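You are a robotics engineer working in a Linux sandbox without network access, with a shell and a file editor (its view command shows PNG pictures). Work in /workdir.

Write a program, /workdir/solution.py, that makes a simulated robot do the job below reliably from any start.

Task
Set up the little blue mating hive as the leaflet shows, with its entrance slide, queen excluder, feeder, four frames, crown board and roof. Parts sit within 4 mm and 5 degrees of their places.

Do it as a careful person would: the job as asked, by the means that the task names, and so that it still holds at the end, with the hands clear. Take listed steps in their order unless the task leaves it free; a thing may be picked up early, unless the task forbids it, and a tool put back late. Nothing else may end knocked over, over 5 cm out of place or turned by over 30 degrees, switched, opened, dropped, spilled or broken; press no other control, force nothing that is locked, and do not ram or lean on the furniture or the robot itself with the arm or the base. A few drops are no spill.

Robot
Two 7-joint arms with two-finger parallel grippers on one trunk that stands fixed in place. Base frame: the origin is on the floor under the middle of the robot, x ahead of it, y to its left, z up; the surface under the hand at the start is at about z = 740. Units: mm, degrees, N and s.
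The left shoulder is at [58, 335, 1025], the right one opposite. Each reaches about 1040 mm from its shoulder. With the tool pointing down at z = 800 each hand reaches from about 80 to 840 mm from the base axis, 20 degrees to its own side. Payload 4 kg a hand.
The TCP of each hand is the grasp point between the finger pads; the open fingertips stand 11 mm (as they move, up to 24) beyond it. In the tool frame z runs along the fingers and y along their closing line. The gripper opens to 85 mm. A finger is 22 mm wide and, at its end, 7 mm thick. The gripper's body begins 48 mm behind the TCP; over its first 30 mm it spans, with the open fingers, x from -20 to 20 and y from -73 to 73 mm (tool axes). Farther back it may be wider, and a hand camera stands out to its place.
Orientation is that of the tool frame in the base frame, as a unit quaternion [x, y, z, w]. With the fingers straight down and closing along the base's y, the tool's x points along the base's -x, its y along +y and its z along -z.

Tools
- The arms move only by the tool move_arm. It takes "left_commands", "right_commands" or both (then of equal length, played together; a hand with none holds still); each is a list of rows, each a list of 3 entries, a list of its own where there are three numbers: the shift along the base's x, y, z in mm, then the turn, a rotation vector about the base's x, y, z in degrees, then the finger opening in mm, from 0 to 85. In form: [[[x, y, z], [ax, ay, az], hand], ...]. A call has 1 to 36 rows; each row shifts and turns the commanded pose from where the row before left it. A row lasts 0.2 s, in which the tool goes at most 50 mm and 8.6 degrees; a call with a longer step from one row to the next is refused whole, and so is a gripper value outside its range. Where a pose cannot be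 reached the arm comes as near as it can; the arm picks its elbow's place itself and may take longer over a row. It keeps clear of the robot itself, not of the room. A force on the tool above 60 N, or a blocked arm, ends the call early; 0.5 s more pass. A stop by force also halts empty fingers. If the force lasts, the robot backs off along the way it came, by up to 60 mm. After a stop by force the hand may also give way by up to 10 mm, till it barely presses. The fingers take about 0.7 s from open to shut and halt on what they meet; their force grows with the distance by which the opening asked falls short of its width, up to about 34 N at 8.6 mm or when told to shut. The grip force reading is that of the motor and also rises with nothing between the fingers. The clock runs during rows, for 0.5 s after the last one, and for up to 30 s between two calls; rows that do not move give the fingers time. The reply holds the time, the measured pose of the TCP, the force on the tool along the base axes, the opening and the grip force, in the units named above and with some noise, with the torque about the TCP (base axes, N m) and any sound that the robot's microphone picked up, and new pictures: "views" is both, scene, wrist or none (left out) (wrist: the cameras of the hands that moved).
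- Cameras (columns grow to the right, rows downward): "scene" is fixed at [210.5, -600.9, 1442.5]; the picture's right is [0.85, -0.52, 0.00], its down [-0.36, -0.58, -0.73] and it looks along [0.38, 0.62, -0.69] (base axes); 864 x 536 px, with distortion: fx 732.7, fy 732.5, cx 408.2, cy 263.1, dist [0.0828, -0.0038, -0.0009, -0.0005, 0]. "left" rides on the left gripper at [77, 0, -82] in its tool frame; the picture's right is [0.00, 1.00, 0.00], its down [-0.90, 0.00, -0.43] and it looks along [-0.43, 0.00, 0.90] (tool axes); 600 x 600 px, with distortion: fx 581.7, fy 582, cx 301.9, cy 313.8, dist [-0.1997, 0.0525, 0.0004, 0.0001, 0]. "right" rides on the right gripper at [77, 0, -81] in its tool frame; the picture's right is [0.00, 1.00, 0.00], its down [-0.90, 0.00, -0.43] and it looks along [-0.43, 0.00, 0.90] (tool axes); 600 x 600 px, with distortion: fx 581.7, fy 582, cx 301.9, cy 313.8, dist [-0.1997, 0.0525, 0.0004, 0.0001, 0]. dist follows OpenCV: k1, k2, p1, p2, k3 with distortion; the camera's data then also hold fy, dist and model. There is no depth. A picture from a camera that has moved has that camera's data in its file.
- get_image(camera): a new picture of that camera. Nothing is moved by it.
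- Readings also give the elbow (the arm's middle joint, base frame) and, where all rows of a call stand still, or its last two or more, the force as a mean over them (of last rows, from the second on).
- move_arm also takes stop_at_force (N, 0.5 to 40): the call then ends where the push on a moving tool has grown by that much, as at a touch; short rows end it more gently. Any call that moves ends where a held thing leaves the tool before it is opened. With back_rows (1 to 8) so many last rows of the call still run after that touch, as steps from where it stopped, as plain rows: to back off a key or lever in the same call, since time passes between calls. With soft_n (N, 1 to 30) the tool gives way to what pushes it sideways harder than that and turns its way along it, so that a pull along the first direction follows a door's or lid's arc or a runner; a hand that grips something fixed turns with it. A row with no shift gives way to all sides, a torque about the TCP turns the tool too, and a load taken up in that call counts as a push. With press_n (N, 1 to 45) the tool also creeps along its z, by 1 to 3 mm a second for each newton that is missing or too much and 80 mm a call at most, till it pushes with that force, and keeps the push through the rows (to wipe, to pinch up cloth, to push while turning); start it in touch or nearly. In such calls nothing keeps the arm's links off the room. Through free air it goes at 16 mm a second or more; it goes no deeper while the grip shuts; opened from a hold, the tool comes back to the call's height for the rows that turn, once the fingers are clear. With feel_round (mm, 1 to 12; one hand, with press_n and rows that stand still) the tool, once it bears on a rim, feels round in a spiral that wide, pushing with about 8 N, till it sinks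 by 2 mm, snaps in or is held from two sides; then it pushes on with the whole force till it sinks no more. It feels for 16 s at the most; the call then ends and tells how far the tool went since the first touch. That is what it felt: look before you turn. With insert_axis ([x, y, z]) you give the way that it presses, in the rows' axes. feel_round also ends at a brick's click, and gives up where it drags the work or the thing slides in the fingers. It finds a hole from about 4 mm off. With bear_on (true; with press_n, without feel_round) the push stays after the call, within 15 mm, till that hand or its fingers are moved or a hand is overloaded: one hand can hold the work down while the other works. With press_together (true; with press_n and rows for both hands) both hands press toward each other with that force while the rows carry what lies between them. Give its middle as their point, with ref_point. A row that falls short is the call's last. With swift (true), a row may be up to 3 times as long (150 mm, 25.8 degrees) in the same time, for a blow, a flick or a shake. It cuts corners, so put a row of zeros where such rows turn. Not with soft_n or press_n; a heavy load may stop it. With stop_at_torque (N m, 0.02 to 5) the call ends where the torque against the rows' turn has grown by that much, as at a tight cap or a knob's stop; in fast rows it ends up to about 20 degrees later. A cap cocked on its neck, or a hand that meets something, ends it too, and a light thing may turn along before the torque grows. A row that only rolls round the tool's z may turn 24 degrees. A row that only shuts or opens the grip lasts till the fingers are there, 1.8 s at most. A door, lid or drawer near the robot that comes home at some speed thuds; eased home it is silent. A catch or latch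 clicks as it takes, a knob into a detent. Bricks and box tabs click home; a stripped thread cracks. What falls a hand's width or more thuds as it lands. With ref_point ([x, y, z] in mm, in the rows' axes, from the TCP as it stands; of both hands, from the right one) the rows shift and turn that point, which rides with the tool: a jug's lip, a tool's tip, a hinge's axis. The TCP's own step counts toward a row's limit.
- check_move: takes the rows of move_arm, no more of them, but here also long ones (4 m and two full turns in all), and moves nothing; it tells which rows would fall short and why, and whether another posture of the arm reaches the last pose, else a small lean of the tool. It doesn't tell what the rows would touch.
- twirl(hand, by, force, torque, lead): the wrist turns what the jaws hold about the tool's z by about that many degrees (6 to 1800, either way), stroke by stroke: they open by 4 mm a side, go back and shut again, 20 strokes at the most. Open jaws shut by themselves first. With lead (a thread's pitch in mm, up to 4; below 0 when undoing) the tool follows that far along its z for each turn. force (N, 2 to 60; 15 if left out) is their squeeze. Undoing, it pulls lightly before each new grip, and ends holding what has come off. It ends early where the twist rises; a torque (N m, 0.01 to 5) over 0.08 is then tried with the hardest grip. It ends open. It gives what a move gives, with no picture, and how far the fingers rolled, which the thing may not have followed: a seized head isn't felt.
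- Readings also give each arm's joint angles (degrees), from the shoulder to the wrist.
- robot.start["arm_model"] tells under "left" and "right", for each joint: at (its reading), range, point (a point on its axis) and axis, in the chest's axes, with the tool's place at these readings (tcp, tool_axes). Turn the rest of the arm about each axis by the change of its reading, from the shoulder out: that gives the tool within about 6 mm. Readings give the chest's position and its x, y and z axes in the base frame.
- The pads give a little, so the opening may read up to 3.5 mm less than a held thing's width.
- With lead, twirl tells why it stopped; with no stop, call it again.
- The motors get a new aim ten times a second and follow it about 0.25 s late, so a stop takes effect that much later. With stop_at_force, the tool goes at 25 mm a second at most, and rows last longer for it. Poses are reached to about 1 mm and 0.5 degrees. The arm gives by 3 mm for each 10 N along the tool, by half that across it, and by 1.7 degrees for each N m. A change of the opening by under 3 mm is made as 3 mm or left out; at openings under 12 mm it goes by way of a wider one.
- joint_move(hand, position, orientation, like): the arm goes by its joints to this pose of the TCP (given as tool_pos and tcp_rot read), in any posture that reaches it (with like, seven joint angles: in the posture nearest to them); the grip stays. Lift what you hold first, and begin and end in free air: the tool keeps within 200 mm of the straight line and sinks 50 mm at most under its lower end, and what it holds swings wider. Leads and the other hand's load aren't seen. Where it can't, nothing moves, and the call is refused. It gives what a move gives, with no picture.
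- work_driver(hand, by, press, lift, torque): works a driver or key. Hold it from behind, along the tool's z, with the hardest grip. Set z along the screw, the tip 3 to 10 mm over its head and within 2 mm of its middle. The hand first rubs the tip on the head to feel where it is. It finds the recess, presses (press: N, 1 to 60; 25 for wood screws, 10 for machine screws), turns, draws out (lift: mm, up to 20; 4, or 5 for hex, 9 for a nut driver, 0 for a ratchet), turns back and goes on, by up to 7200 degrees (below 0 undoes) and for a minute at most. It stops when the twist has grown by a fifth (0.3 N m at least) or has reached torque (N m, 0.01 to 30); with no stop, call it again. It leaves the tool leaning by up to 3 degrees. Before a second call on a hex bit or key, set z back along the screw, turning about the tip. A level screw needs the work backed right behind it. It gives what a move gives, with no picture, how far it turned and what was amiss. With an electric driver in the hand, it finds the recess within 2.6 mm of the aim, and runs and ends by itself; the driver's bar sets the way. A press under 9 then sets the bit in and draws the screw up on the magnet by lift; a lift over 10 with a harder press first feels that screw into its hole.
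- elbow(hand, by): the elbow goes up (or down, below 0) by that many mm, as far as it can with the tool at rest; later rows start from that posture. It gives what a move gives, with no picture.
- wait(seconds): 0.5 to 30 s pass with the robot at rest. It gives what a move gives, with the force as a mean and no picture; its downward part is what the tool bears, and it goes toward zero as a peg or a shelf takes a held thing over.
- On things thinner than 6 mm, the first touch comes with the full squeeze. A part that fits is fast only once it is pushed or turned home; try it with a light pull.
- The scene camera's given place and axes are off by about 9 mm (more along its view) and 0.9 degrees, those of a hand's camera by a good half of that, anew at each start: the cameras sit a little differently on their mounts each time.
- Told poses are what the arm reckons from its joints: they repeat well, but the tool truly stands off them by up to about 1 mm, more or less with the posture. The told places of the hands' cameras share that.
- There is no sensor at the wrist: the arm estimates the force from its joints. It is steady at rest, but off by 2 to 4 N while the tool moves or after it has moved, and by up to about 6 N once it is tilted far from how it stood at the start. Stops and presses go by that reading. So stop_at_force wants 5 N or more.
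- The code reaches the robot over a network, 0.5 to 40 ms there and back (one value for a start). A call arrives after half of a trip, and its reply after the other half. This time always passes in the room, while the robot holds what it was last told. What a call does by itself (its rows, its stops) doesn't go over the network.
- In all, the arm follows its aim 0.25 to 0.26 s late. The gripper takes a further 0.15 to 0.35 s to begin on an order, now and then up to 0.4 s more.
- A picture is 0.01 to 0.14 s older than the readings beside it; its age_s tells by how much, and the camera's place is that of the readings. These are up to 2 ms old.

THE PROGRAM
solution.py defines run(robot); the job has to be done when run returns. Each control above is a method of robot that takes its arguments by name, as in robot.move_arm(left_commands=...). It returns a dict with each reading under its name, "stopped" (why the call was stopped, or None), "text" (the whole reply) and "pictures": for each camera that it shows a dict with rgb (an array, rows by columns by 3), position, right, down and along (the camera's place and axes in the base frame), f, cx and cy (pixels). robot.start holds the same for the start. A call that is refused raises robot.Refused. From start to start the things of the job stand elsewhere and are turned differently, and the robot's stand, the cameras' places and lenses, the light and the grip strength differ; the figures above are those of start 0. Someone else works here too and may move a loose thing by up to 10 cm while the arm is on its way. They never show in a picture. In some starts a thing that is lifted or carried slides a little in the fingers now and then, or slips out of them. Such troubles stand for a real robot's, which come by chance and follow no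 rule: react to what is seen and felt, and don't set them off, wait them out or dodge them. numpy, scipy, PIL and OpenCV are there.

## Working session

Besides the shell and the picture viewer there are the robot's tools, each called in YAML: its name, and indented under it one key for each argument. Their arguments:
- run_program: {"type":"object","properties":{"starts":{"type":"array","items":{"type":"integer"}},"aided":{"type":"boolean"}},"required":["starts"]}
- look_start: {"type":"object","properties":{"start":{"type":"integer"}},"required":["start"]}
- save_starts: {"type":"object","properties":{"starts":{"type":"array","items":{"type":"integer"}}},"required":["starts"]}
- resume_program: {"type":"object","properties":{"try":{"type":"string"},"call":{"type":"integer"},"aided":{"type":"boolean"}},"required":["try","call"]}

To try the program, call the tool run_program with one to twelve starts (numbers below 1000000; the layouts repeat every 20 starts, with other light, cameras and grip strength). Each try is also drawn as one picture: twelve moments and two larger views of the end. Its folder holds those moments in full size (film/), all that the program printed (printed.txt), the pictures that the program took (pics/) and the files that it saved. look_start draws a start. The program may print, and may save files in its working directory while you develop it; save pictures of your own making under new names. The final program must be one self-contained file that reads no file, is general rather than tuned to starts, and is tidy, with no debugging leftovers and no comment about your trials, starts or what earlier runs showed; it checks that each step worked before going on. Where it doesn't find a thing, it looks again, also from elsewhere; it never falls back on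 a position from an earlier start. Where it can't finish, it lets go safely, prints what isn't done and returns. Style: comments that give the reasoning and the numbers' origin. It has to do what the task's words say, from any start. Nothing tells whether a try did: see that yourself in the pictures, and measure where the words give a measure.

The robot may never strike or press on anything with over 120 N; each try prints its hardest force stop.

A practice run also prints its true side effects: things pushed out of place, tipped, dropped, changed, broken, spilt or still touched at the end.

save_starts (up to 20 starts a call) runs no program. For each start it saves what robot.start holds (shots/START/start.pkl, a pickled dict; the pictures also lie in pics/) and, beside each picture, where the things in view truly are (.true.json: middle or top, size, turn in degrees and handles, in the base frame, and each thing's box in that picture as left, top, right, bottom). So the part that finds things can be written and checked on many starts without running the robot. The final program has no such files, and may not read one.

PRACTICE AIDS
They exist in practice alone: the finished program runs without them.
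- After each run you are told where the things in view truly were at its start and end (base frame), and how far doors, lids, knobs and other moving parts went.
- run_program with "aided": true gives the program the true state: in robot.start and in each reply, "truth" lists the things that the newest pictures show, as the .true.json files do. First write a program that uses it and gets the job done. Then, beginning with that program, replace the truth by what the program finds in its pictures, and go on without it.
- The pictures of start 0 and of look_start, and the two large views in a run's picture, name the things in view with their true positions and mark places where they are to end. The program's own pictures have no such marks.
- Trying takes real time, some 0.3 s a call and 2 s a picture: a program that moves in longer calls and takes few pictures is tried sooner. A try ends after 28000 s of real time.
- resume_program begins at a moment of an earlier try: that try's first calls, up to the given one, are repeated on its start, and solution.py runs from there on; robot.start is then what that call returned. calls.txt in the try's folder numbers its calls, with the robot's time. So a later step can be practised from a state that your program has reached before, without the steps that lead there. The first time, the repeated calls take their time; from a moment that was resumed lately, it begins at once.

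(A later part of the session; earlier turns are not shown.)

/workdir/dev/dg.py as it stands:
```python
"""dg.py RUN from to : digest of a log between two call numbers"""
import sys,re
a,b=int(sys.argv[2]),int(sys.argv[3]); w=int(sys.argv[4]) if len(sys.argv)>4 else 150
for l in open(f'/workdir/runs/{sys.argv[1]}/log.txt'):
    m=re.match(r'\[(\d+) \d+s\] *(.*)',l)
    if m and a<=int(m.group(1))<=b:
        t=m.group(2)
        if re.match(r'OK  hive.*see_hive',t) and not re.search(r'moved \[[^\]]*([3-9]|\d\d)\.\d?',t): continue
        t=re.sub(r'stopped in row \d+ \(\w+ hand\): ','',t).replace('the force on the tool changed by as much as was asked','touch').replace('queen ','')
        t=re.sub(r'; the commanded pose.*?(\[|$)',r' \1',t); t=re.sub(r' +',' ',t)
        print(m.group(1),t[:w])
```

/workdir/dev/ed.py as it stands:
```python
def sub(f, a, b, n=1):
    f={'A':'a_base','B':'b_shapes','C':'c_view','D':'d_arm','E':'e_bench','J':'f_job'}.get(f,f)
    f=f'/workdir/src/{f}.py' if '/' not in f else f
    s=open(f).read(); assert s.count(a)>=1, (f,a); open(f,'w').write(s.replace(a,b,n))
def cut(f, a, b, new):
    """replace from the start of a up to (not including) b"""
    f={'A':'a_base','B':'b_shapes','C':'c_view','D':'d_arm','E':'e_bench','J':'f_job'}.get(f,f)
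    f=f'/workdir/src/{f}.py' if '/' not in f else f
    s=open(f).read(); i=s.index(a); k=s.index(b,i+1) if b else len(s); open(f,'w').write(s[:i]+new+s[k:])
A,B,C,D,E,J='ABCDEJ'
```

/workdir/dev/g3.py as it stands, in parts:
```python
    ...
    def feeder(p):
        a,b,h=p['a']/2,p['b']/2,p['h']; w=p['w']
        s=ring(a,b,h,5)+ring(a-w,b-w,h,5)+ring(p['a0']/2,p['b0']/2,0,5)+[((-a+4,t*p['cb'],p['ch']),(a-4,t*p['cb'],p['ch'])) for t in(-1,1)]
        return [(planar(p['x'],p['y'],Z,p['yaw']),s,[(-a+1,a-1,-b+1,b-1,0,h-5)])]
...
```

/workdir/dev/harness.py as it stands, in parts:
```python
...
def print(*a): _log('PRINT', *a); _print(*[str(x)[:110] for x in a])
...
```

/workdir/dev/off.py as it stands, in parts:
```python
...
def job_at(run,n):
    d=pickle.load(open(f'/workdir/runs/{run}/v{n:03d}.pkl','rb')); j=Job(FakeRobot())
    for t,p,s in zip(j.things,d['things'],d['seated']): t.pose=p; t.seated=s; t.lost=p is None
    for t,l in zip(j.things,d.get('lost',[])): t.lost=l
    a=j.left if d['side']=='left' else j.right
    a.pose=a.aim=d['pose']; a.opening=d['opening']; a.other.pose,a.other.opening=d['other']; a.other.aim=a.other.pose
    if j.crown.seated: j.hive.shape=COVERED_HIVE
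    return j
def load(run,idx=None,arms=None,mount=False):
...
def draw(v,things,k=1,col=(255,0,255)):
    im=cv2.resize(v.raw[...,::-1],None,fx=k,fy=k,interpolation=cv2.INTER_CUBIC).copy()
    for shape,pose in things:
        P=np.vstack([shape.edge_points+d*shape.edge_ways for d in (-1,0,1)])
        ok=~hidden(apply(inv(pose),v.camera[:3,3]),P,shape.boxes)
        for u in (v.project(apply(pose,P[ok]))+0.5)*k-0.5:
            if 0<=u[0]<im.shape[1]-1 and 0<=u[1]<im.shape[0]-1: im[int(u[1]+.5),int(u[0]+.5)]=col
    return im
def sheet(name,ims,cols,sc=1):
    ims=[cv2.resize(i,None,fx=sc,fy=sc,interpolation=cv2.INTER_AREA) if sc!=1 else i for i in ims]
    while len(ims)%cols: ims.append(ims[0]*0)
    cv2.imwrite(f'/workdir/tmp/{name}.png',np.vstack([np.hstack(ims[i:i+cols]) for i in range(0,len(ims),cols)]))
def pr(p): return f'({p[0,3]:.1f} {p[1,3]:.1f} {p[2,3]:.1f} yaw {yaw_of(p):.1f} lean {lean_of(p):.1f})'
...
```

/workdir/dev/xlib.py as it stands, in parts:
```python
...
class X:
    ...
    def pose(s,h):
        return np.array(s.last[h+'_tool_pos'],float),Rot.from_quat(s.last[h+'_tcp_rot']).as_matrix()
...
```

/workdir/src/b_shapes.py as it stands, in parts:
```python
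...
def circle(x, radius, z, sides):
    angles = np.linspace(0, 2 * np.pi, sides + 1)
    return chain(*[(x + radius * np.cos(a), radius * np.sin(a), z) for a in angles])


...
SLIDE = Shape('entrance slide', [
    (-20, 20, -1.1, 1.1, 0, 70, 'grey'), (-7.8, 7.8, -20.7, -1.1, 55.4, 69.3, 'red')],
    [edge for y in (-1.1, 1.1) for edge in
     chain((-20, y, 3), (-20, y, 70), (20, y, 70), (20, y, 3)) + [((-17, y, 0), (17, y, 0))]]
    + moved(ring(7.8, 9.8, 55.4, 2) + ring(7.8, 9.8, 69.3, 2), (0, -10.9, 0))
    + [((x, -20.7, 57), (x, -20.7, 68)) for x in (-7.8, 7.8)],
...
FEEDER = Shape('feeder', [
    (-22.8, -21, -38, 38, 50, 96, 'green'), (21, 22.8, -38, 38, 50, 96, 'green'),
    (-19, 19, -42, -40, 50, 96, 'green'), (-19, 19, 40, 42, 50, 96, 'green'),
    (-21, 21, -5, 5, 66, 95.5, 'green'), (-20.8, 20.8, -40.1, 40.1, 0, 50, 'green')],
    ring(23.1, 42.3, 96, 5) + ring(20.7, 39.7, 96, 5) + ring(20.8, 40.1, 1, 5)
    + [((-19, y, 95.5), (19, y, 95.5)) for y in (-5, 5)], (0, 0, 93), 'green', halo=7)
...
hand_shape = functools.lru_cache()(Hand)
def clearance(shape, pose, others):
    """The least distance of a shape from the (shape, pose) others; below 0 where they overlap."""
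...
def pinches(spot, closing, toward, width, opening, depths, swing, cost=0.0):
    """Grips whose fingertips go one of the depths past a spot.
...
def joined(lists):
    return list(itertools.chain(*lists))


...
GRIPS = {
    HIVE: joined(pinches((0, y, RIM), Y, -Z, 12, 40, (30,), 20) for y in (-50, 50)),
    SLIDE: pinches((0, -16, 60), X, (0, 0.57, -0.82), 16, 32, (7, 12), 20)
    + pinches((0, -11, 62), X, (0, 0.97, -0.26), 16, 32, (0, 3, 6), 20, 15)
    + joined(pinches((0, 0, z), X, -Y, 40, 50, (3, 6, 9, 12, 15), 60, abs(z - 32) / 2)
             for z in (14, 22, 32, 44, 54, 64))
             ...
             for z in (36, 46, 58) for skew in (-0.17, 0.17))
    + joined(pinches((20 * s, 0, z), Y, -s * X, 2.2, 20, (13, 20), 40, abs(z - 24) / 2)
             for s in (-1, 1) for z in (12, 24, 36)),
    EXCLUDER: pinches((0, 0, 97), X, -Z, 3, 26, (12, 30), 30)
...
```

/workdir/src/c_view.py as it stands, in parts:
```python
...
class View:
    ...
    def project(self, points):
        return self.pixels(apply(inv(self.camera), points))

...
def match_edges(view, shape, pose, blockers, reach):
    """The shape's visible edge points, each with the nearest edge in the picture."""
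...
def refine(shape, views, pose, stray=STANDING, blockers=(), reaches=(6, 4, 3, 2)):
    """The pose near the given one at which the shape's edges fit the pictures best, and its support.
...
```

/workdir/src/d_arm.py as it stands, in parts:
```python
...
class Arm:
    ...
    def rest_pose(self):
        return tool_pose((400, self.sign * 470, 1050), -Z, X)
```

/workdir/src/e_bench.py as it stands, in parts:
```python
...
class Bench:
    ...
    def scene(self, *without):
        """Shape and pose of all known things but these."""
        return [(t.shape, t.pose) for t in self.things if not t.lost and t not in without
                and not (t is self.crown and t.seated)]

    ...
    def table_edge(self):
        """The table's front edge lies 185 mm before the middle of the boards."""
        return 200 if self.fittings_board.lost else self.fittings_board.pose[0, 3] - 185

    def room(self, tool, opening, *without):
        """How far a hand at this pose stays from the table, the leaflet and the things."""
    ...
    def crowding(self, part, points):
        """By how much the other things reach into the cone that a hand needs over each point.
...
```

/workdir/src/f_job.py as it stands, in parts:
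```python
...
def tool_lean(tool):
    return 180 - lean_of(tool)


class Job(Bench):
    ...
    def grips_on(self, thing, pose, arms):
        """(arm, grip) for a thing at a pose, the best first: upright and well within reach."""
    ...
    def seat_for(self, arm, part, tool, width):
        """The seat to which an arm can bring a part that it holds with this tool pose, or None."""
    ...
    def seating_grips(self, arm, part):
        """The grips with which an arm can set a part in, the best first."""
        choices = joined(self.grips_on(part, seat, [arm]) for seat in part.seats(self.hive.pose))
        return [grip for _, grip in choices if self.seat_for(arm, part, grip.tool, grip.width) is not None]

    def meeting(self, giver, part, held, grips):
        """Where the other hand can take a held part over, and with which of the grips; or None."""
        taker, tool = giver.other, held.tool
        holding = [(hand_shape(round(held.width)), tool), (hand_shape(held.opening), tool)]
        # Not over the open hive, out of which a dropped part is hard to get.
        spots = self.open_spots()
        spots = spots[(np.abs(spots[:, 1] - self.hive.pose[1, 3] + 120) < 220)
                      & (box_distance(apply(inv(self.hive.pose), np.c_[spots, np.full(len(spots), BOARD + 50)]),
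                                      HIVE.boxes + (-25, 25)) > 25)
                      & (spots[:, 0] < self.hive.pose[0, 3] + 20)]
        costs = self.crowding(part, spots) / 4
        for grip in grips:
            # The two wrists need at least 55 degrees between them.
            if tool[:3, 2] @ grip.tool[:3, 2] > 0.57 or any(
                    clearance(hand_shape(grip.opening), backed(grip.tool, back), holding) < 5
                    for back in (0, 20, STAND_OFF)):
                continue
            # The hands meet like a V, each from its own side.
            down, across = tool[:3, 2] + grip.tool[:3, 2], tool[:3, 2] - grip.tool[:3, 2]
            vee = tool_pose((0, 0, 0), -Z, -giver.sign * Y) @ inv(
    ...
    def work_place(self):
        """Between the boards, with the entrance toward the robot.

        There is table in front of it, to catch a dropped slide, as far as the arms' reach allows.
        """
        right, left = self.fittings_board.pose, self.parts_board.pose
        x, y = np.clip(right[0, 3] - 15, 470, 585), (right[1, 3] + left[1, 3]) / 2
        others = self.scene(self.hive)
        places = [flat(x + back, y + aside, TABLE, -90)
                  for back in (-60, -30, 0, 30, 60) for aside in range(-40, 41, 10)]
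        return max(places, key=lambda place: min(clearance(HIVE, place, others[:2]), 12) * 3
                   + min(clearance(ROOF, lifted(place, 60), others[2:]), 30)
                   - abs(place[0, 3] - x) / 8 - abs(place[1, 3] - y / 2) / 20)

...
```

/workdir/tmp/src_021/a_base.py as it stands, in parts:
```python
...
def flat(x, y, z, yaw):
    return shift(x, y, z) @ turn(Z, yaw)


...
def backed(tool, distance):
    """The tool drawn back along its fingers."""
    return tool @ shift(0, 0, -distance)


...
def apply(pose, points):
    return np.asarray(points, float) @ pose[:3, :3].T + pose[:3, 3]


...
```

```bash
cd /workdir/dev && grep -hE "choose_|meeting|PRINT" ../runs/016_start7/log.txt | head -8 | cut -c1-200; cat > t47.py <<'E'
from off import *
for n in (20,27):
    j=job_at('022_start27',n); p=j.slide; p.lost=False
    for a in j.arms: a.pose=a.rest_pose()
    print(pr(p.pose), p.pose[:3,:3].round(2))
    ch=list(j.grips_on(p,p.pose,j.arms)); print(len(ch))
    rows=[]
    for a,g in ch:
        t=p.pose@g.tool
        r=[j.room(t,round(g.width),p),j.room(t,g.opening,p)]+[j.room(backed(t,b),g.opening,p) for b in (6,20,50)]
        rows.append((min(r),a,g,r))
    for m,a,g,r in sorted(rows,key=lambda r:-r[0])[:14]:
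        t=p.pose@g.tool
        who=min([(clearance(hand_shape(g.opening),t,[(x.shape,x.pose)]),x.name) for x in j.things if x is not p])
        print(a.side,[i for i,x in enumerate(GRIPS[SLIDE]) if x is g],g.width,g.tool[:3,3],g.tool[:3,2].round(2).tolist(),f'lean {tool_lean(t):.0f}',np.array(r),who[1],j.seat_for(a,p,g.tool,g.width) is not None, j.meeting(a,p,g,j.seating_grips(a.other,p)) is not None)
E
python3 t47.py
```

```text
[60 170s] choose_grip None 4.6cpu
[60 170s] choose_push right [ 447.  -260.1  782.7] -> [ 422.7 -350.9  782.7] 0.4cpu
[85 238s] meeting (548.6 -111.9 901.8 y-88.9 l75.1) grip[8] w16 at [  0.  -25.6  73.8] z[0.0, 0.57, -0.82] 0.3cpu
[85 238s] choose_grip entrance slide right grip[1208] w2.2 at [23.5  0.  24. ] z[-1.0, 0.0, 0.0] lean 32 1.0cpu
[97 257s] meeting (548.6 -111.9 901.8 y-88.9 l75.1) grip[8] w16 at [  0.  -25.6  73.8] z[0.0, 0.57, -0.82] 0.2cpu
[141 335s] choose_grip queen excluder right grip[15] w3 at [ 0.   0.  90.6] z[0.0, 0.0, -1.0] lean 1 0.0cpu
[171 391s] choose_grip feeder right grip[34] w10 at [ 0.   0.  93.2] z[0.0, 0.0, -1.0] lean 0 0.1cpu
[200 430s] choose_grip frame right grip[15] w16 at [  0.    0.  100.8] z[0.0, 0.0, -1.0] lean 0 0.1cpu
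(448.6 -277.5 765.2 yaw -26.6 lean 90.3) [[ 0.5 -0.8 -0.4]
 [-0.2  0.4 -0.9]
 [ 0.8  0.5 -0. ]]
819
right [1171] 2.2 [30.5  0.  12. ] [-1.0, 0.0, 0.0] lean 32 [ 5.2  0.5  0.4  3.9 11.6] fittings board False True
right [1170] 2.2 [30.5  0.  12. ] [-1.0, 0.0, 0.0] lean 32 [ 0.2  0.2  0.4  3.9 11.6] feeder False True
right [1173] 2.2 [23.5  0.  12. ] [-1.0, 0.0, 0.0] lean 32 [ 5.2  0.8  0.8  0.2 11.6] fittings board False True
right [1166] 2.2 [30.4  0.  13.8] [-0.98, 0.0, -0.17] lean 33 [ 4.6 -0.4 -0.4  2.4 15.3] fittings board False True
right [1167] 2.2 [30.4  0.  13.8] [-0.98, 0.0, -0.17] lean 33 [ 4.6 -0.4 -0.4  2.4 15.3] fittings board False True
right [1168] 2.2 [23.5  0.  12.6] [-0.98, 0.0, -0.17] lean 33 [ 4.6 -0.4 -0.4 -0.4 15.3] fittings board False True
right [1169] 2.2 [23.5  0.  12.6] [-0.98, 0.0, -0.17] lean 33 [ 4.6 -0.4 -0.4 -0.4 15.3] fittings board False True
right [1162] 2.2 [29.9  0.  15.6] [-0.94, 0.0, -0.34] lean 37 [ 3.6 -0.9 -0.9  2.1 21.4] fittings board False True
right [1163] 2.2 [29.9  0.  15.6] [-0.94, 0.0, -0.34] lean 37 [ 3.6 -0.9 -0.9  2.1 21.4] fittings board False True
right [1164] 2.2 [23.3  0.  13.2] [-0.94, 0.0, -0.34] lean 37 [ 3.6 -0.9 -0.9 -0.9 17.8] fittings board False True
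right [1165] 2.2 [23.3  0.  13.2] [-0.94, 0.0, -0.34] lean 37 [ 3.6 -0.9 -0.9 -0.9 17.8] fittings board False True
right [1213] 2.2 [23.5  0.  23.4] [-0.98, 0.0, 0.17] lean 33 [ 2.1 -1.9 -1.4 -1.4  5.3] fittings board False True
right [1204] 2.2 [23.5  0.  24.6] [-0.98, 0.0, -0.17] lean 33 [ 2.1 -1.9 -1.9 -1.7 16.5] fittings board False True
right [1205] 2.2 [23.5  0.  24.6] [-0.98, 0.0, -0.17] lean 33 [ 2.1 -1.9 -1.9 -1.7 16.5] fittings board False True
(451.0 -310.3 765.2 yaw 0.2 lean 90.0) [[ 0.5 -0.8  0. ]
 [ 0.  -0.  -1. ]
 [ 0.8  0.5 -0. ]]
462
left [990] 40 [ 2.5 14.9 58. ] [-0.17, -0.99, 0.0] lean 48 [-3.9 -3.3 -3.4  3.3 23.3] fittings board False False
left [918] 40 [ 2.5 14.9 46. ] [-0.17, -0.99, 0.0] lean 48 [-3.9 -3.3 -3.3  3.3 23.3] fittings board False False
left [846] 40 [ 2.5 14.9 36. ] [-0.17, -0.99, 0.0] lean 48 [-3.9 -3.3 -3.3  3.3 23.3] fittings board False True
left [847] 40 [ 2.5 14.9 36. ] [-0.17, -0.99, 0.0] lean 48 [-3.9 -3.3 -3.3  3.3 23.3] fittings board False True
left [848] 40 [ 2.  11.9 36. ] [-0.17, -0.99, 0.0] lean 48 [-3.6 -3.9 -3.7  1.3 21.2] fittings board False True
left [849] 40 [ 2.  11.9 36. ] [-0.17, -0.99, 0.0] lean 48 [-3.6 -3.9 -3.7  1.3 21.2] fittings board False True
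left [920] 40 [ 2.  11.9 46. ] [-0.17, -0.99, 0.0] lean 48 [-3.6 -3.9 -3.7  1.3 21.2] fittings board False False
left [992] 40 [ 2.  11.9 58. ] [-0.17, -0.99, 0.0] lean 48 [-3.5 -3.9 -3.7  1.3 21.2] fittings board False False
left [760] 40 [ 0.  19.1 64. ] [0.0, -1.0, 0.0] lean 58 [-3.7 -4.  -3.9 -1.2 17. ] fittings board False False
left [761] 40 [ 0.  19.1 64. ] [0.0, -1.0, 0.0] lean 58 [-3.7 -4.  -3.9 -1.2 17. ] fittings board False False
left [630] 40 [ 0.  19.1 54. ] [0.0, -1.0, 0.0] lean 58 [-3.7 -4.  -3.9 -1.2 16.8] fittings board False True
left [631] 40 [ 0.  19.1 54. ] [0.0, -1.0, 0.0] lean 58 [-3.7 -4.  -3.9 -1.2 16.8] fittings board False True
left [500] 40 [ 0.  19.1 44. ] [0.0, -1.0, 0.0] lean 58 [-3.7 -4.  -3.9 -1.2 16.6] fittings board False True
left [501] 40 [ 0.  19.1 44. ] [0.0, -1.0, 0.0] lean 58 [-3.7 -4.  -3.9 -1.2 16.6] fittings board False True
```

```bash
cd /workdir/dev && cat t30.py; cat t31.py
```

```text
from off import *
import sys
rng=np.random.default_rng(int(sys.argv[1]))
for name in sys.argv[2:]:
  for k in range(12):
    s=int(rng.integers(20)); j=job_truth(s); j.hive.pose=j.work_place()
    part=dict(slide=j.slide,excluder=j.excluder,feeder=j.feeder,frame=j.frames[1],crown=j.crown,roof=j.roof)[name]
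    for p in j.parts[:j.parts.index(part)]: p.pose=p.seats(j.hive.pose)[0]; p.seated=True
    if j.crown.seated: j.hive.shape=COVERED_HIVE
    sides=part.shape.stable_sides(); 
    if name=='slide': sides=[d for d in sides if abs(d[2])<0.8]
    if name in('excluder','frame','crown'): sides=[d for d in sides if abs(d[0 if name!='crown' else 2])>0.8]
    b=j.fittings_board.pose[:3,3]
    while True:
        d=sides[rng.integers(len(sides))]; 
        xy=(b[0]+rng.uniform(-130,110), rng.uniform(b[1]-150,j.hive.pose[1,3]+100) if name not in('crown','roof') else j.hive.pose[1,3]+rng.uniform(0,400))
        ok=False
        for level in (TABLE,BOARD):
            r=turn(Z,rng.uniform(0,360))@part.shape.resting(d,level); part.pose=shift(*(xy-apply(r,part.shape.middle)[:2]),0)@r
            c=clearance(part.shape,lifted(part.pose,0.5),j.scene(part))
            if c>0 and (level==TABLE or c<1): ok=True; break
        if ok: break
    out=f'{name} s{s} down {d.round(1)} at {np.round(xy-b[:2])} hive {j.hive.pose[:2,3]-b[:2]} lv{level-TABLE:.0f}:'
    t=time.time()
    for n in range(4):
        c=j.choose_grip(part,4,1.5)
        if c: out+=f' GRIP {c[0].side} w{c[1].width}'; break
        g=next(((a,g) for a,g in j.grips_on(part,part.pose,j.arms) if not wedges(g) and j.can_pick(a,part,g,1.5)),None)
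        if g: out+=f' ASIDE {g[0].side} w{g[1].width}'; break
        r=j.choose_push(part,False)
        if not r and j.choose_grip(part,-2): out+=' graze'; break
        if not r: r=j.choose_push(part,True); out+=' anyhow'
        if not r: out+=' NONE'; break
        w=(r[2]-r[1])[:3,3]; out+=f' push {w[:2].round()}'; part.pose=shift(w-4*unit(w))@part.pose
    print(out,f'{time.time()-t:.0f}s',flush=True)
from off import *
import sys
for s in map(int,sys.argv[1:]):
  j=job_truth(s); j.hive.pose=j.work_place(); p=j.slide; out=f'{s} hive {j.hive.pose[:2,3]} board {j.fittings_board.pose[:2,3]}:'; t=time.time()
  for k in range(4):
    c=j.choose_grip(p,4,1.5)
    if c:
        out+=f' {c[0].side} w{c[1].width} lean {tool_lean(p.pose@c[1].tool):.0f}'
        if j.seat_for(c[0],p,c[1].tool,c[1].width) is None:
            m=j.meeting(c[0],p,c[1],j.seating_grips(c[0].other,p)); out+=f' meet {apply(m[0],SLIDE.middle)-j.hive.pose[:3,3]}'
        break
    g=next(((a,g) for a,g in j.grips_on(p,p.pose,j.arms) if j.can_pick(a,p,g,1.5)),None)
    if g:
        a=g[0]; p.grip=g[1]; p.in_hand=inv(g[1].tool); a.load=p
        def go(arm,tool): p.pose=tool@p.in_hand
        j.go=go; j.put_down=lambda arm: None; j.set_aside(a); a.load=None; p.pose=lifted(p.pose,-10)
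        out+=f' aside w{g[1].width} to {apply(p.pose,SLIDE.middle)-j.fittings_board.pose[:3,3]}'; continue
    r=j.choose_push(p,False)
    if not r: out+=' no push'; break
    w=(r[2]-r[1])[:3,3]; out+=f' push {w[:2].round()}'; p.pose=shift(w-4*unit(w))@p.pose
  out+=' |'
  for part in j.parts:
    if part is not j.slide:
        r=j.choose_grip(part,4,1.5)
        out+=' None' if not r else f' {r[0].side[0]}{tool_lean(part.pose@r[1].tool):.0f}'+('H' if j.seat_for(r[0],part,r[1].tool,r[1].width) is None else '')
    part.pose=part.seats(j.hive.pose)[0]; part.seated=True
    if part is j.crown: j.hive.shape=COVERED_HIVE
  print(out,f'{time.time()-t:.0f}s',flush=True)
```

```bash
cd /workdir/dev && python3 - <<'E'
from ed import *
sub(B,'''    + joined(pinches((20 * s, 0, z), Y, -s * X, 2.2, 20, (13, 20), 40, abs(z - 24) / 2)
             for s in (-1, 1) for z in (12, 24, 36)),''','''    + joined(pinches((20 * s, 0, z), Y, -s * X, 2.2, opening, (13, 20), 40, abs(z - 24) / 2 + 20 - opening)
             for s in (-1, 1) for z in (12, 24, 36) for opening in (20, 12))
    + joined(pinches((20 * s, 0, 35), Z, -s * X, 70, 80, (6, 12), 50, 40) for s in (-1, 1))
    + pinches((0, 0, 35), Z, -Y, 70, 80, (4, 8), 20, 40),''')
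sub(J,'''        There is table in front of it, to catch a dropped slide, as far as the arms' reach allows.
        """
        right, left = self.fittings_board.pose, self.parts_board.pose
        x, y = np.clip(right[0, 3] - 15, 470, 585), (right[1, 3] + left[1, 3]) / 2
''','''        It stands well back from the table's edge, so that a dropped slide stays on the table, but
        both its ends are within 720 mm of a shoulder, where a nearly upright hand still reaches.
        """
        right, left = self.fittings_board.pose, self.parts_board.pose
        y = (right[1, 3] + left[1, 3]) / 2
        across = max(y + 76 - self.right.shoulder[1], self.left.shoulder[1] - y)
        x = max(470, min(right[0, 3] + 40, self.right.shoulder[0] + np.sqrt(720 ** 2 - across ** 2)))
''')
sub(J,"for back in (-60, -30, 0, 30, 60) for aside","for back in (-90, -60, -30, 0, 30) for aside")
sub(J,"costs = self.crowding(part, spots) / 4\n","costs = self.crowding(part, spots) / 4 + np.maximum(self.table_edge() + 190 - spots[:, 0], 0) / 5\n")
E
(python3 t31.py 0 1 2 3 4 5 6 7 8 9 > ../tmp/o0.txt 2>&1 & python3 t31.py 10 11 12 13 14 15 16 17 18 19 > ../tmp/o1.txt 2>&1; wait); cat ../tmp/o0.txt ../tmp/o1.txt; python3 t47.py | cut -c1-150 | awk 'NR<=8||(NR>=19&&NR<=27)'
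```

```text
0 hive [585.3  76.5] board [ 556. -217.]: push [-4. 14.] push [ 0. 74.] aside w40 to [-100.    10.    11.8] left w40 lean 10 meet [ -76.7 -287.4  140. ] | r0 r0 r10 r10 r0 r0 l0 l0 56s
1 hive [541.1  99.5] board [ 556. -182.]: right w40 lean 12 meet [ -15.8 -361.5  159.6] | r0 r0 r10 r0 r0 r0 l0 l0 5s
2 hive [528. -25.] board [ 488. -315.]: right w2.2 lean 32 meet [-123.8  -98.6  183.6] | r0 r0 r0 r0 r0 r0 l10 l0 4s
3 hive [529.   15.5] board [ 489. -269.]: right w40 lean 0 meet [-134.2    8.8  175.2] | r0 r0 r0 r0 r0 r0 l10 l0 5s
4 hive [582.  -2.] board [ 542. -299.]: right w40 lean 10 meet [-121.6 -140.9  155. ] | r0 r0 r0 r0 r0 r0 l0 l0 3s
5 hive [515.   -6.5] board [ 445. -315.]: right w40 lean 20 meet [-150.9  -71.4  165.8] | r0 r0 r0 r0 r0 r0 l10 l0 6s
6 hive [535.  -16.5] board [ 495. -315.]: right w40 lean 0 meet [-129.6 -297.5  128.2] | r0 r0 r0 r0 r0 r0 l10 l0 3s
7 hive [578.   13.5] board [ 538. -264.]: right w2.2 lean 31 meet [-122.  -140.5  153.9] | r0 r0 r0 r0 r0 r0 l0 l0 3s
8 hive [579.7  82.5] board [ 581. -192.]: right w40 lean 0 meet [ -60.2 -356.1  152.2] | r0 r0 r10 r10 r0 r0 l0 l0 3s
9 hive [587.  -49.5] board [ 547. -372.]: aside w40 to [ -40.  -190.    11.8] right w40 lean 0 meet [-156.6   25.9  110.8] | r0 r0 r0 r0 r0 r0 l0 l0 10s
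10 hive [674.2 -20.5] board [ 654. -318.]: right w40 lean 8 meet [-116.6  -46.1  184.8] | r0 r0 r10 r10 r10 r10 l10 l10 4s
11 hive [535.  10.] board [ 495. -265.]: aside w40 to [ -60.  -190.    11.8] right w40 lean 20 meet [-129.6   14.3  181.8] | r0 r0 r0 r0 r0 r0 l10 l0 21s
12 hive [607.  99.] board [ 537. -200.]: right w40 lean 0 meet [-134.8   71.4  151.6] | r0 r0 l10 l20 r10 r10 l0 l0 7s
13 hive [570.  66.] board [ 530. -218.]: right w40 lean 10 meet [-156.5   27.5  108.8] | r0 r0 r10 r0 r0 r0 l0 l0 4s
14 hive [627.  -2.] board [ 587. -312.]: right w40 lean 0 meet [-156.6   38.4  110.8] | r0 r0 r10 r0 r0 r0 l0 l0 3s
15 hive [488.  47.] board [ 448. -223.]: right w40 lean 10 meet [ -83.9 -317.8  168.7] | r0 r0 r0 r0 r0 r0 l10 l0 5s
16 hive [485.  10.] board [ 445. -265.]: right w40 lean 27 meet [ -85.9 -363.4  266.6] | r0 r0 r0 r0 r0 r0 l10 l0 5s
17 hive [470.  85.] board [ 413. -219.]: right w40 lean 9 meet [-125.2   47.8  141.9] | r0 r0 r0 r0 r0 r0 l10 l0 6s
18 hive [535.  -4.] board [ 495. -302.]: right w40 lean 2 meet [-139.2   16.5  168.3] | r0 r0 r0 r0 r0 r0 l10 l0 4s
19 hive [583.3 108.5] board [ 607. -219.]: right w40 lean 0 meet [ -26.6 -351.8  160.1] | r0 r0 r20 r10 r10 r0 l0 l0 4s
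(448.6 -277.5 765.2 yaw -26.6 lean 90.3) [[ 0.5 -0.8 -0.4]
 [-0.2  0.4 -0.9]
 [ 0.8  0.5 -0. ]]
971
left [1562] 70 [26.4  7.7 35. ] [-0.64, -0.77, 0.0] lean 18 [ 8.5  6.9  8.3 12.  24.1] feeder False False
left [1563] 70 [26.4  7.7 35. ] [-0.64, -0.77, 0.0] lean 18 [ 8.5  6.9  8.3 12.  24.1] feeder False False
left [1566] 70 [ 4.1 11.3 35. ] [-0.34, -0.94, 0.0] lean 38 [ 6.9  9.5 14.2 25.2 47.5] fittings board False True
left [1567] 70 [ 4.1 11.3 35. ] [-0.34, -0.94, 0.0] lean 38 [ 6.9  9.5 14.2 25.2 47.5] fittings board False True
(451.0 -310.3 765.2 yaw 0.2 lean 90.0) [[ 0.5 -0.8  0. ]
 [ 0.  -0.  -1. ]
 [ 0.8  0.5 -0. ]]
600
left [1575] 70 [ 0. 12. 35.] [0.0, -1.0, 0.0] lean 58 [ 3.2  7.4 10.6 18.  33.9] fittings board False True
left [1570] 70 [ 2.1 11.9 35. ] [-0.17, -0.98, 0.0] lean 48 [ 3.2  4.2  8.2 17.6 37.6] fittings board False True
left [1571] 70 [ 2.1 11.9 35. ] [-0.17, -0.98, 0.0] lean 48 [ 3.2  8.3  9.5 19.9 41.9] fittings board False True
left [1566] 70 [ 4.1 11.3 35. ] [-0.34, -0.94, 0.0] lean 38 [ 3.1  8.2  8.7 17.8 46.5] fittings board False True
left [1567] 70 [ 4.1 11.3 35. ] [-0.34, -0.94, 0.0] lean 38 [ 3.1  8.2  8.7 17.8 46.5] fittings board False True
```

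```bash
cd /workdir && sed -i 's/ + np.maximum(self.table_edge() + 190 - spots\[:, 0\], 0) \/ 5/ + np.maximum(self.table_edge() + 190 - spots[:, 0], 0) \/ 4/' src/f_job.py; f(){ python3 dev/dg.py $1 $2 $3 190 | grep -vE '^[0-9]+ no .*spot$'; echo; }; f 022_start22 303 333; grep -E "^(30[6-9]|31[01]) " runs/022_start22/moves.txt | cut -c1-170; f 022_start31 407 436;  grep -E "^(41[0-5]) " runs/022_start31/moves.txt | cut -c1-170; f 022_start28 148 186; f 022_start29 215 240
```

```text
303 OK crown board (406.2 241.3 747.6 y92.2 l0.1) 0.79/0.85 moved [-0.5 -9.9 -0.1] [-0.1 0.1 0.1] v59 last_look
310 STOP left touch [0. 0. 2.4] ['shut_on', 'feel_to', '_move']
311 PRINT Trying again: the grip on the crown board failed: touch 
317 OK roof (551.9 247.8 747.3 y92.1 l0.1) 0.99/0.79 moved [0.5 1. 0.1] [ 0.1 -0.3 0.1] v62 take_stock
317 find crown board
323 OK crown board (415.0 266.1 747.5 y91.9 l0.2) 0.98/0.98 moved [24.5 -9.7 -0.1] [ 0.2 -0.1 -0.3] v65 find
329 OK crown board (415.1 266.1 747.7 y91.9 l0.2) 0.99/0.97 moved [-0. -0.2 0.2] [ 0. 0.1 -0. ] v68 confirm
329 check_seat crown board SEATED=False [(array([ 291.2, 56.9, -104.3]), array([0.2, 0. , 1.4]))] 3.6cpu
329 choose_grip crown board left grip[14] w22 at [ 0. -1.5 31.4] z[0.0, 0.17, -0.98] lean 10 0.0cpu
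332 OK crown board (415.8 267.6 748.0 y92.0 l0.1) 0.85/0.96 moved [ 1.5 -0.7 0.3] [-0.2 0. 0.1] v69 last_look

306 t539.9 left [416.5 241.7 828.6] J[2, 34, -14, 109, 6, 49, -21] dJ14 F[-0.2  0.1  0.8] open 50.5 jaw 50 ['shut_on', 'settle', '_move']  
307 t540.9 left [413.3 241.8 809.9] J[2, 35, -13, 111, 7, 45, -22] dJ13 F[ 0.7 -1.   1.7] open 50.5 jaw 50 ['g', 'shut_on', '_move']  
308 t541.6 left [413.  241.2 806.1] J[3, 36, -13, 111, 7, 44, -22] dJ13 F[-1.  -0.4  1.1] open 50.5 jaw 50 ['shut_on', 'feel_to', '_move']  
309 t542.5 left [410.3 241.5 797. ] J[2, 37, -13, 112, 7, 42, -22] dJ13 F[ 0.1 -0.8  0.7] open 50.5 jaw 50 ['shut_on', 'feel_to', '_move']  
310 t543.7 left [411.1 241.7 792.7] J[3, 37, -13, 112, 8, 42, -22] dJ13 F[0.  0.  2.4] open 50.5 jaw 50 ['shut_on', 'feel_to', '_move'] stopped in row 3 (left hand): the 
311 t545.0 left [418.8 242.6 842.6] J[2, 32, -14, 108, 6, 50, -21] dJ14 F[-1.5  0.2  0.5] open 50.5 jaw 50 ['g', 'shut_on', '_move']  
407 OK crown board (403.2 319.8 747.8 y93.7 l0.2) 0.91/0.86 moved [ 0.6 0.6 -0.3] [-0.1 -0. 0.1] v84 last_look
414 STOP left touch [-0.5 -1.2 1.9] ['shut_on', 'feel_to', '_move']
415 PRINT Trying again: the grip on the crown board failed: touch 
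421 OK roof (559.8 329.4 746.8 y93.7 l0.2) 0.98/0.89 moved [0.3 0.3 0.2] [ 0.1 -0.2 0.1] v87 take_stock
421 find crown board
427 OK crown board (409.6 289.8 748.1 y93.4 l0.2) 0.99/0.99 moved [-30.3 -4.5 0.4] [-0.3 -0. -0.2] v90 find
433 OK crown board (409.5 290.0 748.0 y93.4 l0.1) 0.97/0.99 moved [ 0.1 0.1 -0. ] [ 0.1 0.1 -0.1] v93 confirm
433 check_seat crown board SEATED=False [(array([ 276.3, 70.7, -104. ]), array([-0.1, -0.1, 3.7]))] 3.6cpu
433 choose_grip crown board left grip[14] w22 at [ 0. -1.5 31.4] z[0.0, 0.17, -0.98] lean 10 0.0cpu

410 t821.2 left [413.9 320.4 828.2] J[-8, 32, -12, 112, 7, 47, -12] dJ12 F[-0.4 -2.   0.5] open 50.4 jaw 50 ['shut_on', 'settle', '_move']  
411 t822.1 left [410.1 320.1 811.1] J[-7, 34, -12, 113, 8, 44, -13] dJ12 F[-0.7 -1.4  1.8] open 50.4 jaw 50 ['g', 'shut_on', '_move']  
412 t822.8 left [409.5 320.1 807.1] J[-7, 34, -12, 113, 8, 44, -13] dJ12 F[-0.8 -0.4  0.6] open 50.4 jaw 50 ['shut_on', 'feel_to', '_move']  
413 t823.9 left [407.9 320.4 797.2] J[-7, 36, -11, 114, 8, 42, -13] dJ11 F[ 0.1 -2.7  0.7] open 50.4 jaw 50 ['shut_on', 'feel_to', '_move']  
414 t825.1 left [407.1 319.7 793.6] J[-7, 36, -11, 114, 8, 41, -13] dJ11 F[-0.5 -1.2  1.9] open 50.4 jaw 50 ['shut_on', 'feel_to', '_move'] stopped in row 3 (left hand): 
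415 t826.4 left [415.8 320.1 842.8] J[-8, 31, -12, 110, 7, 50, -12] dJ12 F[-0.3 -0.6  0.9] open 50.4 jaw 50 ['g', 'shut_on', '_move']  
152 shut_on feeder opening 9.9 F[ 1. -0.1 0.7] 0.0cpu
157 no feeder (567.1 14.4 863.4 y90.2 l0.2) 0.70/0.73 moved [ 0.3 -0.4 -1.5] [ 0.1 0.1 -0.3] v36 <genexpr>
157 no feeder (567.0 14.5 863.5 y90.1 l0.2) 0.69/0.74 moved [ 0.3 -0.4 -1.4] [ 0.2 0.1 -0.3] v36 <genexpr>
157 no feeder (567.1 14.5 863.5 y90.2 l0.2) 0.69/0.73 moved [ 0.3 -0.5 -1.4] [ 0.1 0.1 -0.2] v36 <genexpr>
157 PRINT Trying again: the feeder was not seen in the hand
161 OK feeder (570.2 13.9 863.8 y90.9 l1.3) 0.69/0.76 moved [-0.1 -3.2 -2.4] [-1.2 -0.2 0.6] v38 <genexpr>
166 OK feeder (567.3 14.0 866.4 y90.8 l0.4) 0.66/0.77 moved [ 0.2 -1.4 -0. ] [-0.5 -0.1 0.5] v40 <genexpr>
174 STOP right touch [-1. 0.2 -0.9] ['set_in', 'feel_to', '_move']
174 PRINT The feeder did not go home: touch 
178 OK feeder (561.7 13.6 867.4 y89.3 l2.1) 0.69/0.75 moved [0.3 4. 1.5] [ 2. 0.4 -1.2] v42 <genexpr>
183 OK feeder (568.1 15.2 865.1 y90.9 l0.8) 0.67/0.77 moved [-0.6 -1.6 -1.7] [-0.7 -0.3 0.4] v44 <genexpr>

218 OK frame (533.8 24.7 866.1 y-89.4 l0.3) 0.90/0.93 moved [-0.4 1.3 0.9] [-0.1 0.2 0.1] v48 <genexpr>
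227 PRINT The frame did not go home: None
232 OK frame (533.6 25.0 865.4 y-90.4 l0.4) 0.89/0.94 moved [ 0.5 0.9 -0.6] [ 0.2 -0.1 -0.4] v50 <genexpr>
```

```bash
cd /workdir && grep -A1 -E "^(21[89]|22[0-8]) " runs/022_start29/moves.txt | cut -c1-170 | grep -v '^--'; cd dev; cat > t48.py <<'E'
from off import *
run='022_start28'; ims=[]
for ns,m in (((35,36),37),((37,38),39)):
    vs,_=load(run,idx=ns,mount=True); j=job_at(run,m)
    P=flat(567.1,14.4,863.4,90.2) if m==37 else j.feeder.pose
    for n in ns:
        v=vs[n]; Q,s=refine(FEEDER,[v],flat(567.1,14.4,863.4,90.2),(2,2,2,1,1,1),j.scene(j.feeder)); print(n,pr(Q),s)
        im=draw(v,[(FEEDER,Q)],k=2)
        pts,found,nor,w,off=match_edges(v,FEEDER,Q,j.scene(j.feeder),4)
        for p,ok in zip(v.project(apply(Q,pts)),(w>0)&(abs(off)<1.7)):
            if not ok: cv2.circle(im,tuple(((p+.5)*2).astype(int).tolist()),4,(0,0,255),1)
        ims.append(cv2.resize(im,(750,750),interpolation=cv2.INTER_AREA))
sheet('a',ims[:2],2)
E
python3 t48.py
```

```text
219 t435.6 right [531.1  25.8 966.5] J[36, 42, -1, 59, 1, 79, -37] dJ1 F[ 0.4  0.5 -0.2] open 16.1 jaw 0 ['line_up', 'settle', '_move']  
      err [ 0.1 -0.2  0.7] 0.4deg
220 t436.3 right [530.8  26.5 966.3] J[37, 42, -1, 58, 1, 80, -38] dJ1 F[ 2.4 -0.7  0.2] open 16.1 jaw 0 ['line_up', 'settle', '_move']  
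      err [-0.2  0.5  0.5] 0.3deg
221 t437.0 right [531.1  25.6 965.3] J[37, 42, -1, 59, 1, 78, -38] dJ1 F[ 0.8  1.1 -0.4] open 16.1 jaw 0 ['line_up', 'settle', '_move']  
222 t437.7 right [530.5  26.5 966.2] J[37, 42, -1, 59, 1, 79, -38] dJ1 F[1.1 0.4 0.7] open 16.1 jaw 0 ['set_in', 'settle', '_move']  
      err [-0.5  0.5  0.4] 0.3deg
223 t438.4 right [531.4  25.7 965.4] J[36, 42, -1, 59, 1, 79, -37] dJ1 F[1.9 0.5 0. ] open 16.1 jaw 0 ['set_in', 'settle', '_move']  
224 t439.2 right [530.7  26.1 966.1] J[37, 42, -1, 59, 1, 79, -38] dJ1 F[-0.5  0.5  0.3] open 16.1 jaw 0 ['set_in', 'settle', '_move']  
225 t440.1 right [530.8  26.2 962.2] J[37, 42, -1, 60, 1, 78, -38] dJ1 F[1.3 0.  0.3] open 16.1 jaw 0 ['set_in', 'feel_to', '_move']  
226 t444.4 right [531.   26.4 888. ] J[36, 46, -1, 67, 1, 67, -38] dJ1 F[0.4 0.3 0.5] open 16.1 jaw 0 ['set_in', 'feel_to', '_move']  
227 t445.9 right [531.9  25.8 872.4] J[37, 46, -1, 68, 1, 65, -38] dJ1 F[-0.5  1.   4.7] open 16.1 jaw 0 ['set_in', 'feel_to', '_move']  
      err [ 0.9 -0.2  2.6] 0.4deg
228 t448.8 right [529.7  26.  963.8] J[36, 42, -1, 59, 1, 79, -38] dJ1 F[ 1.4 -0.2 -0.3] open 16.1 jaw 0 ['fit', 'set_in', '_move']  
      err [-1.3  0.  -2. ] 0.6deg
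35 (567.4 13.6 862.5 yaw 90.3 lean 0.2) (np.float64(0.6491228070175439), np.float64(0.5619047619047619))
36 (567.6 15.0 863.2 yaw 89.8 lean 0.4) (np.float64(0.6351351351351351), np.float64(0.8795620437956204))
37 (567.3 13.3 863.8 yaw 90.3 lean 0.9) (np.float64(0.5583333333333333), np.float64(0.5747663551401869))
38 (567.8 14.7 864.3 yaw 89.9 lean 0.5) (np.float64(0.6308724832214765), np.float64(0.8941605839416058))
```

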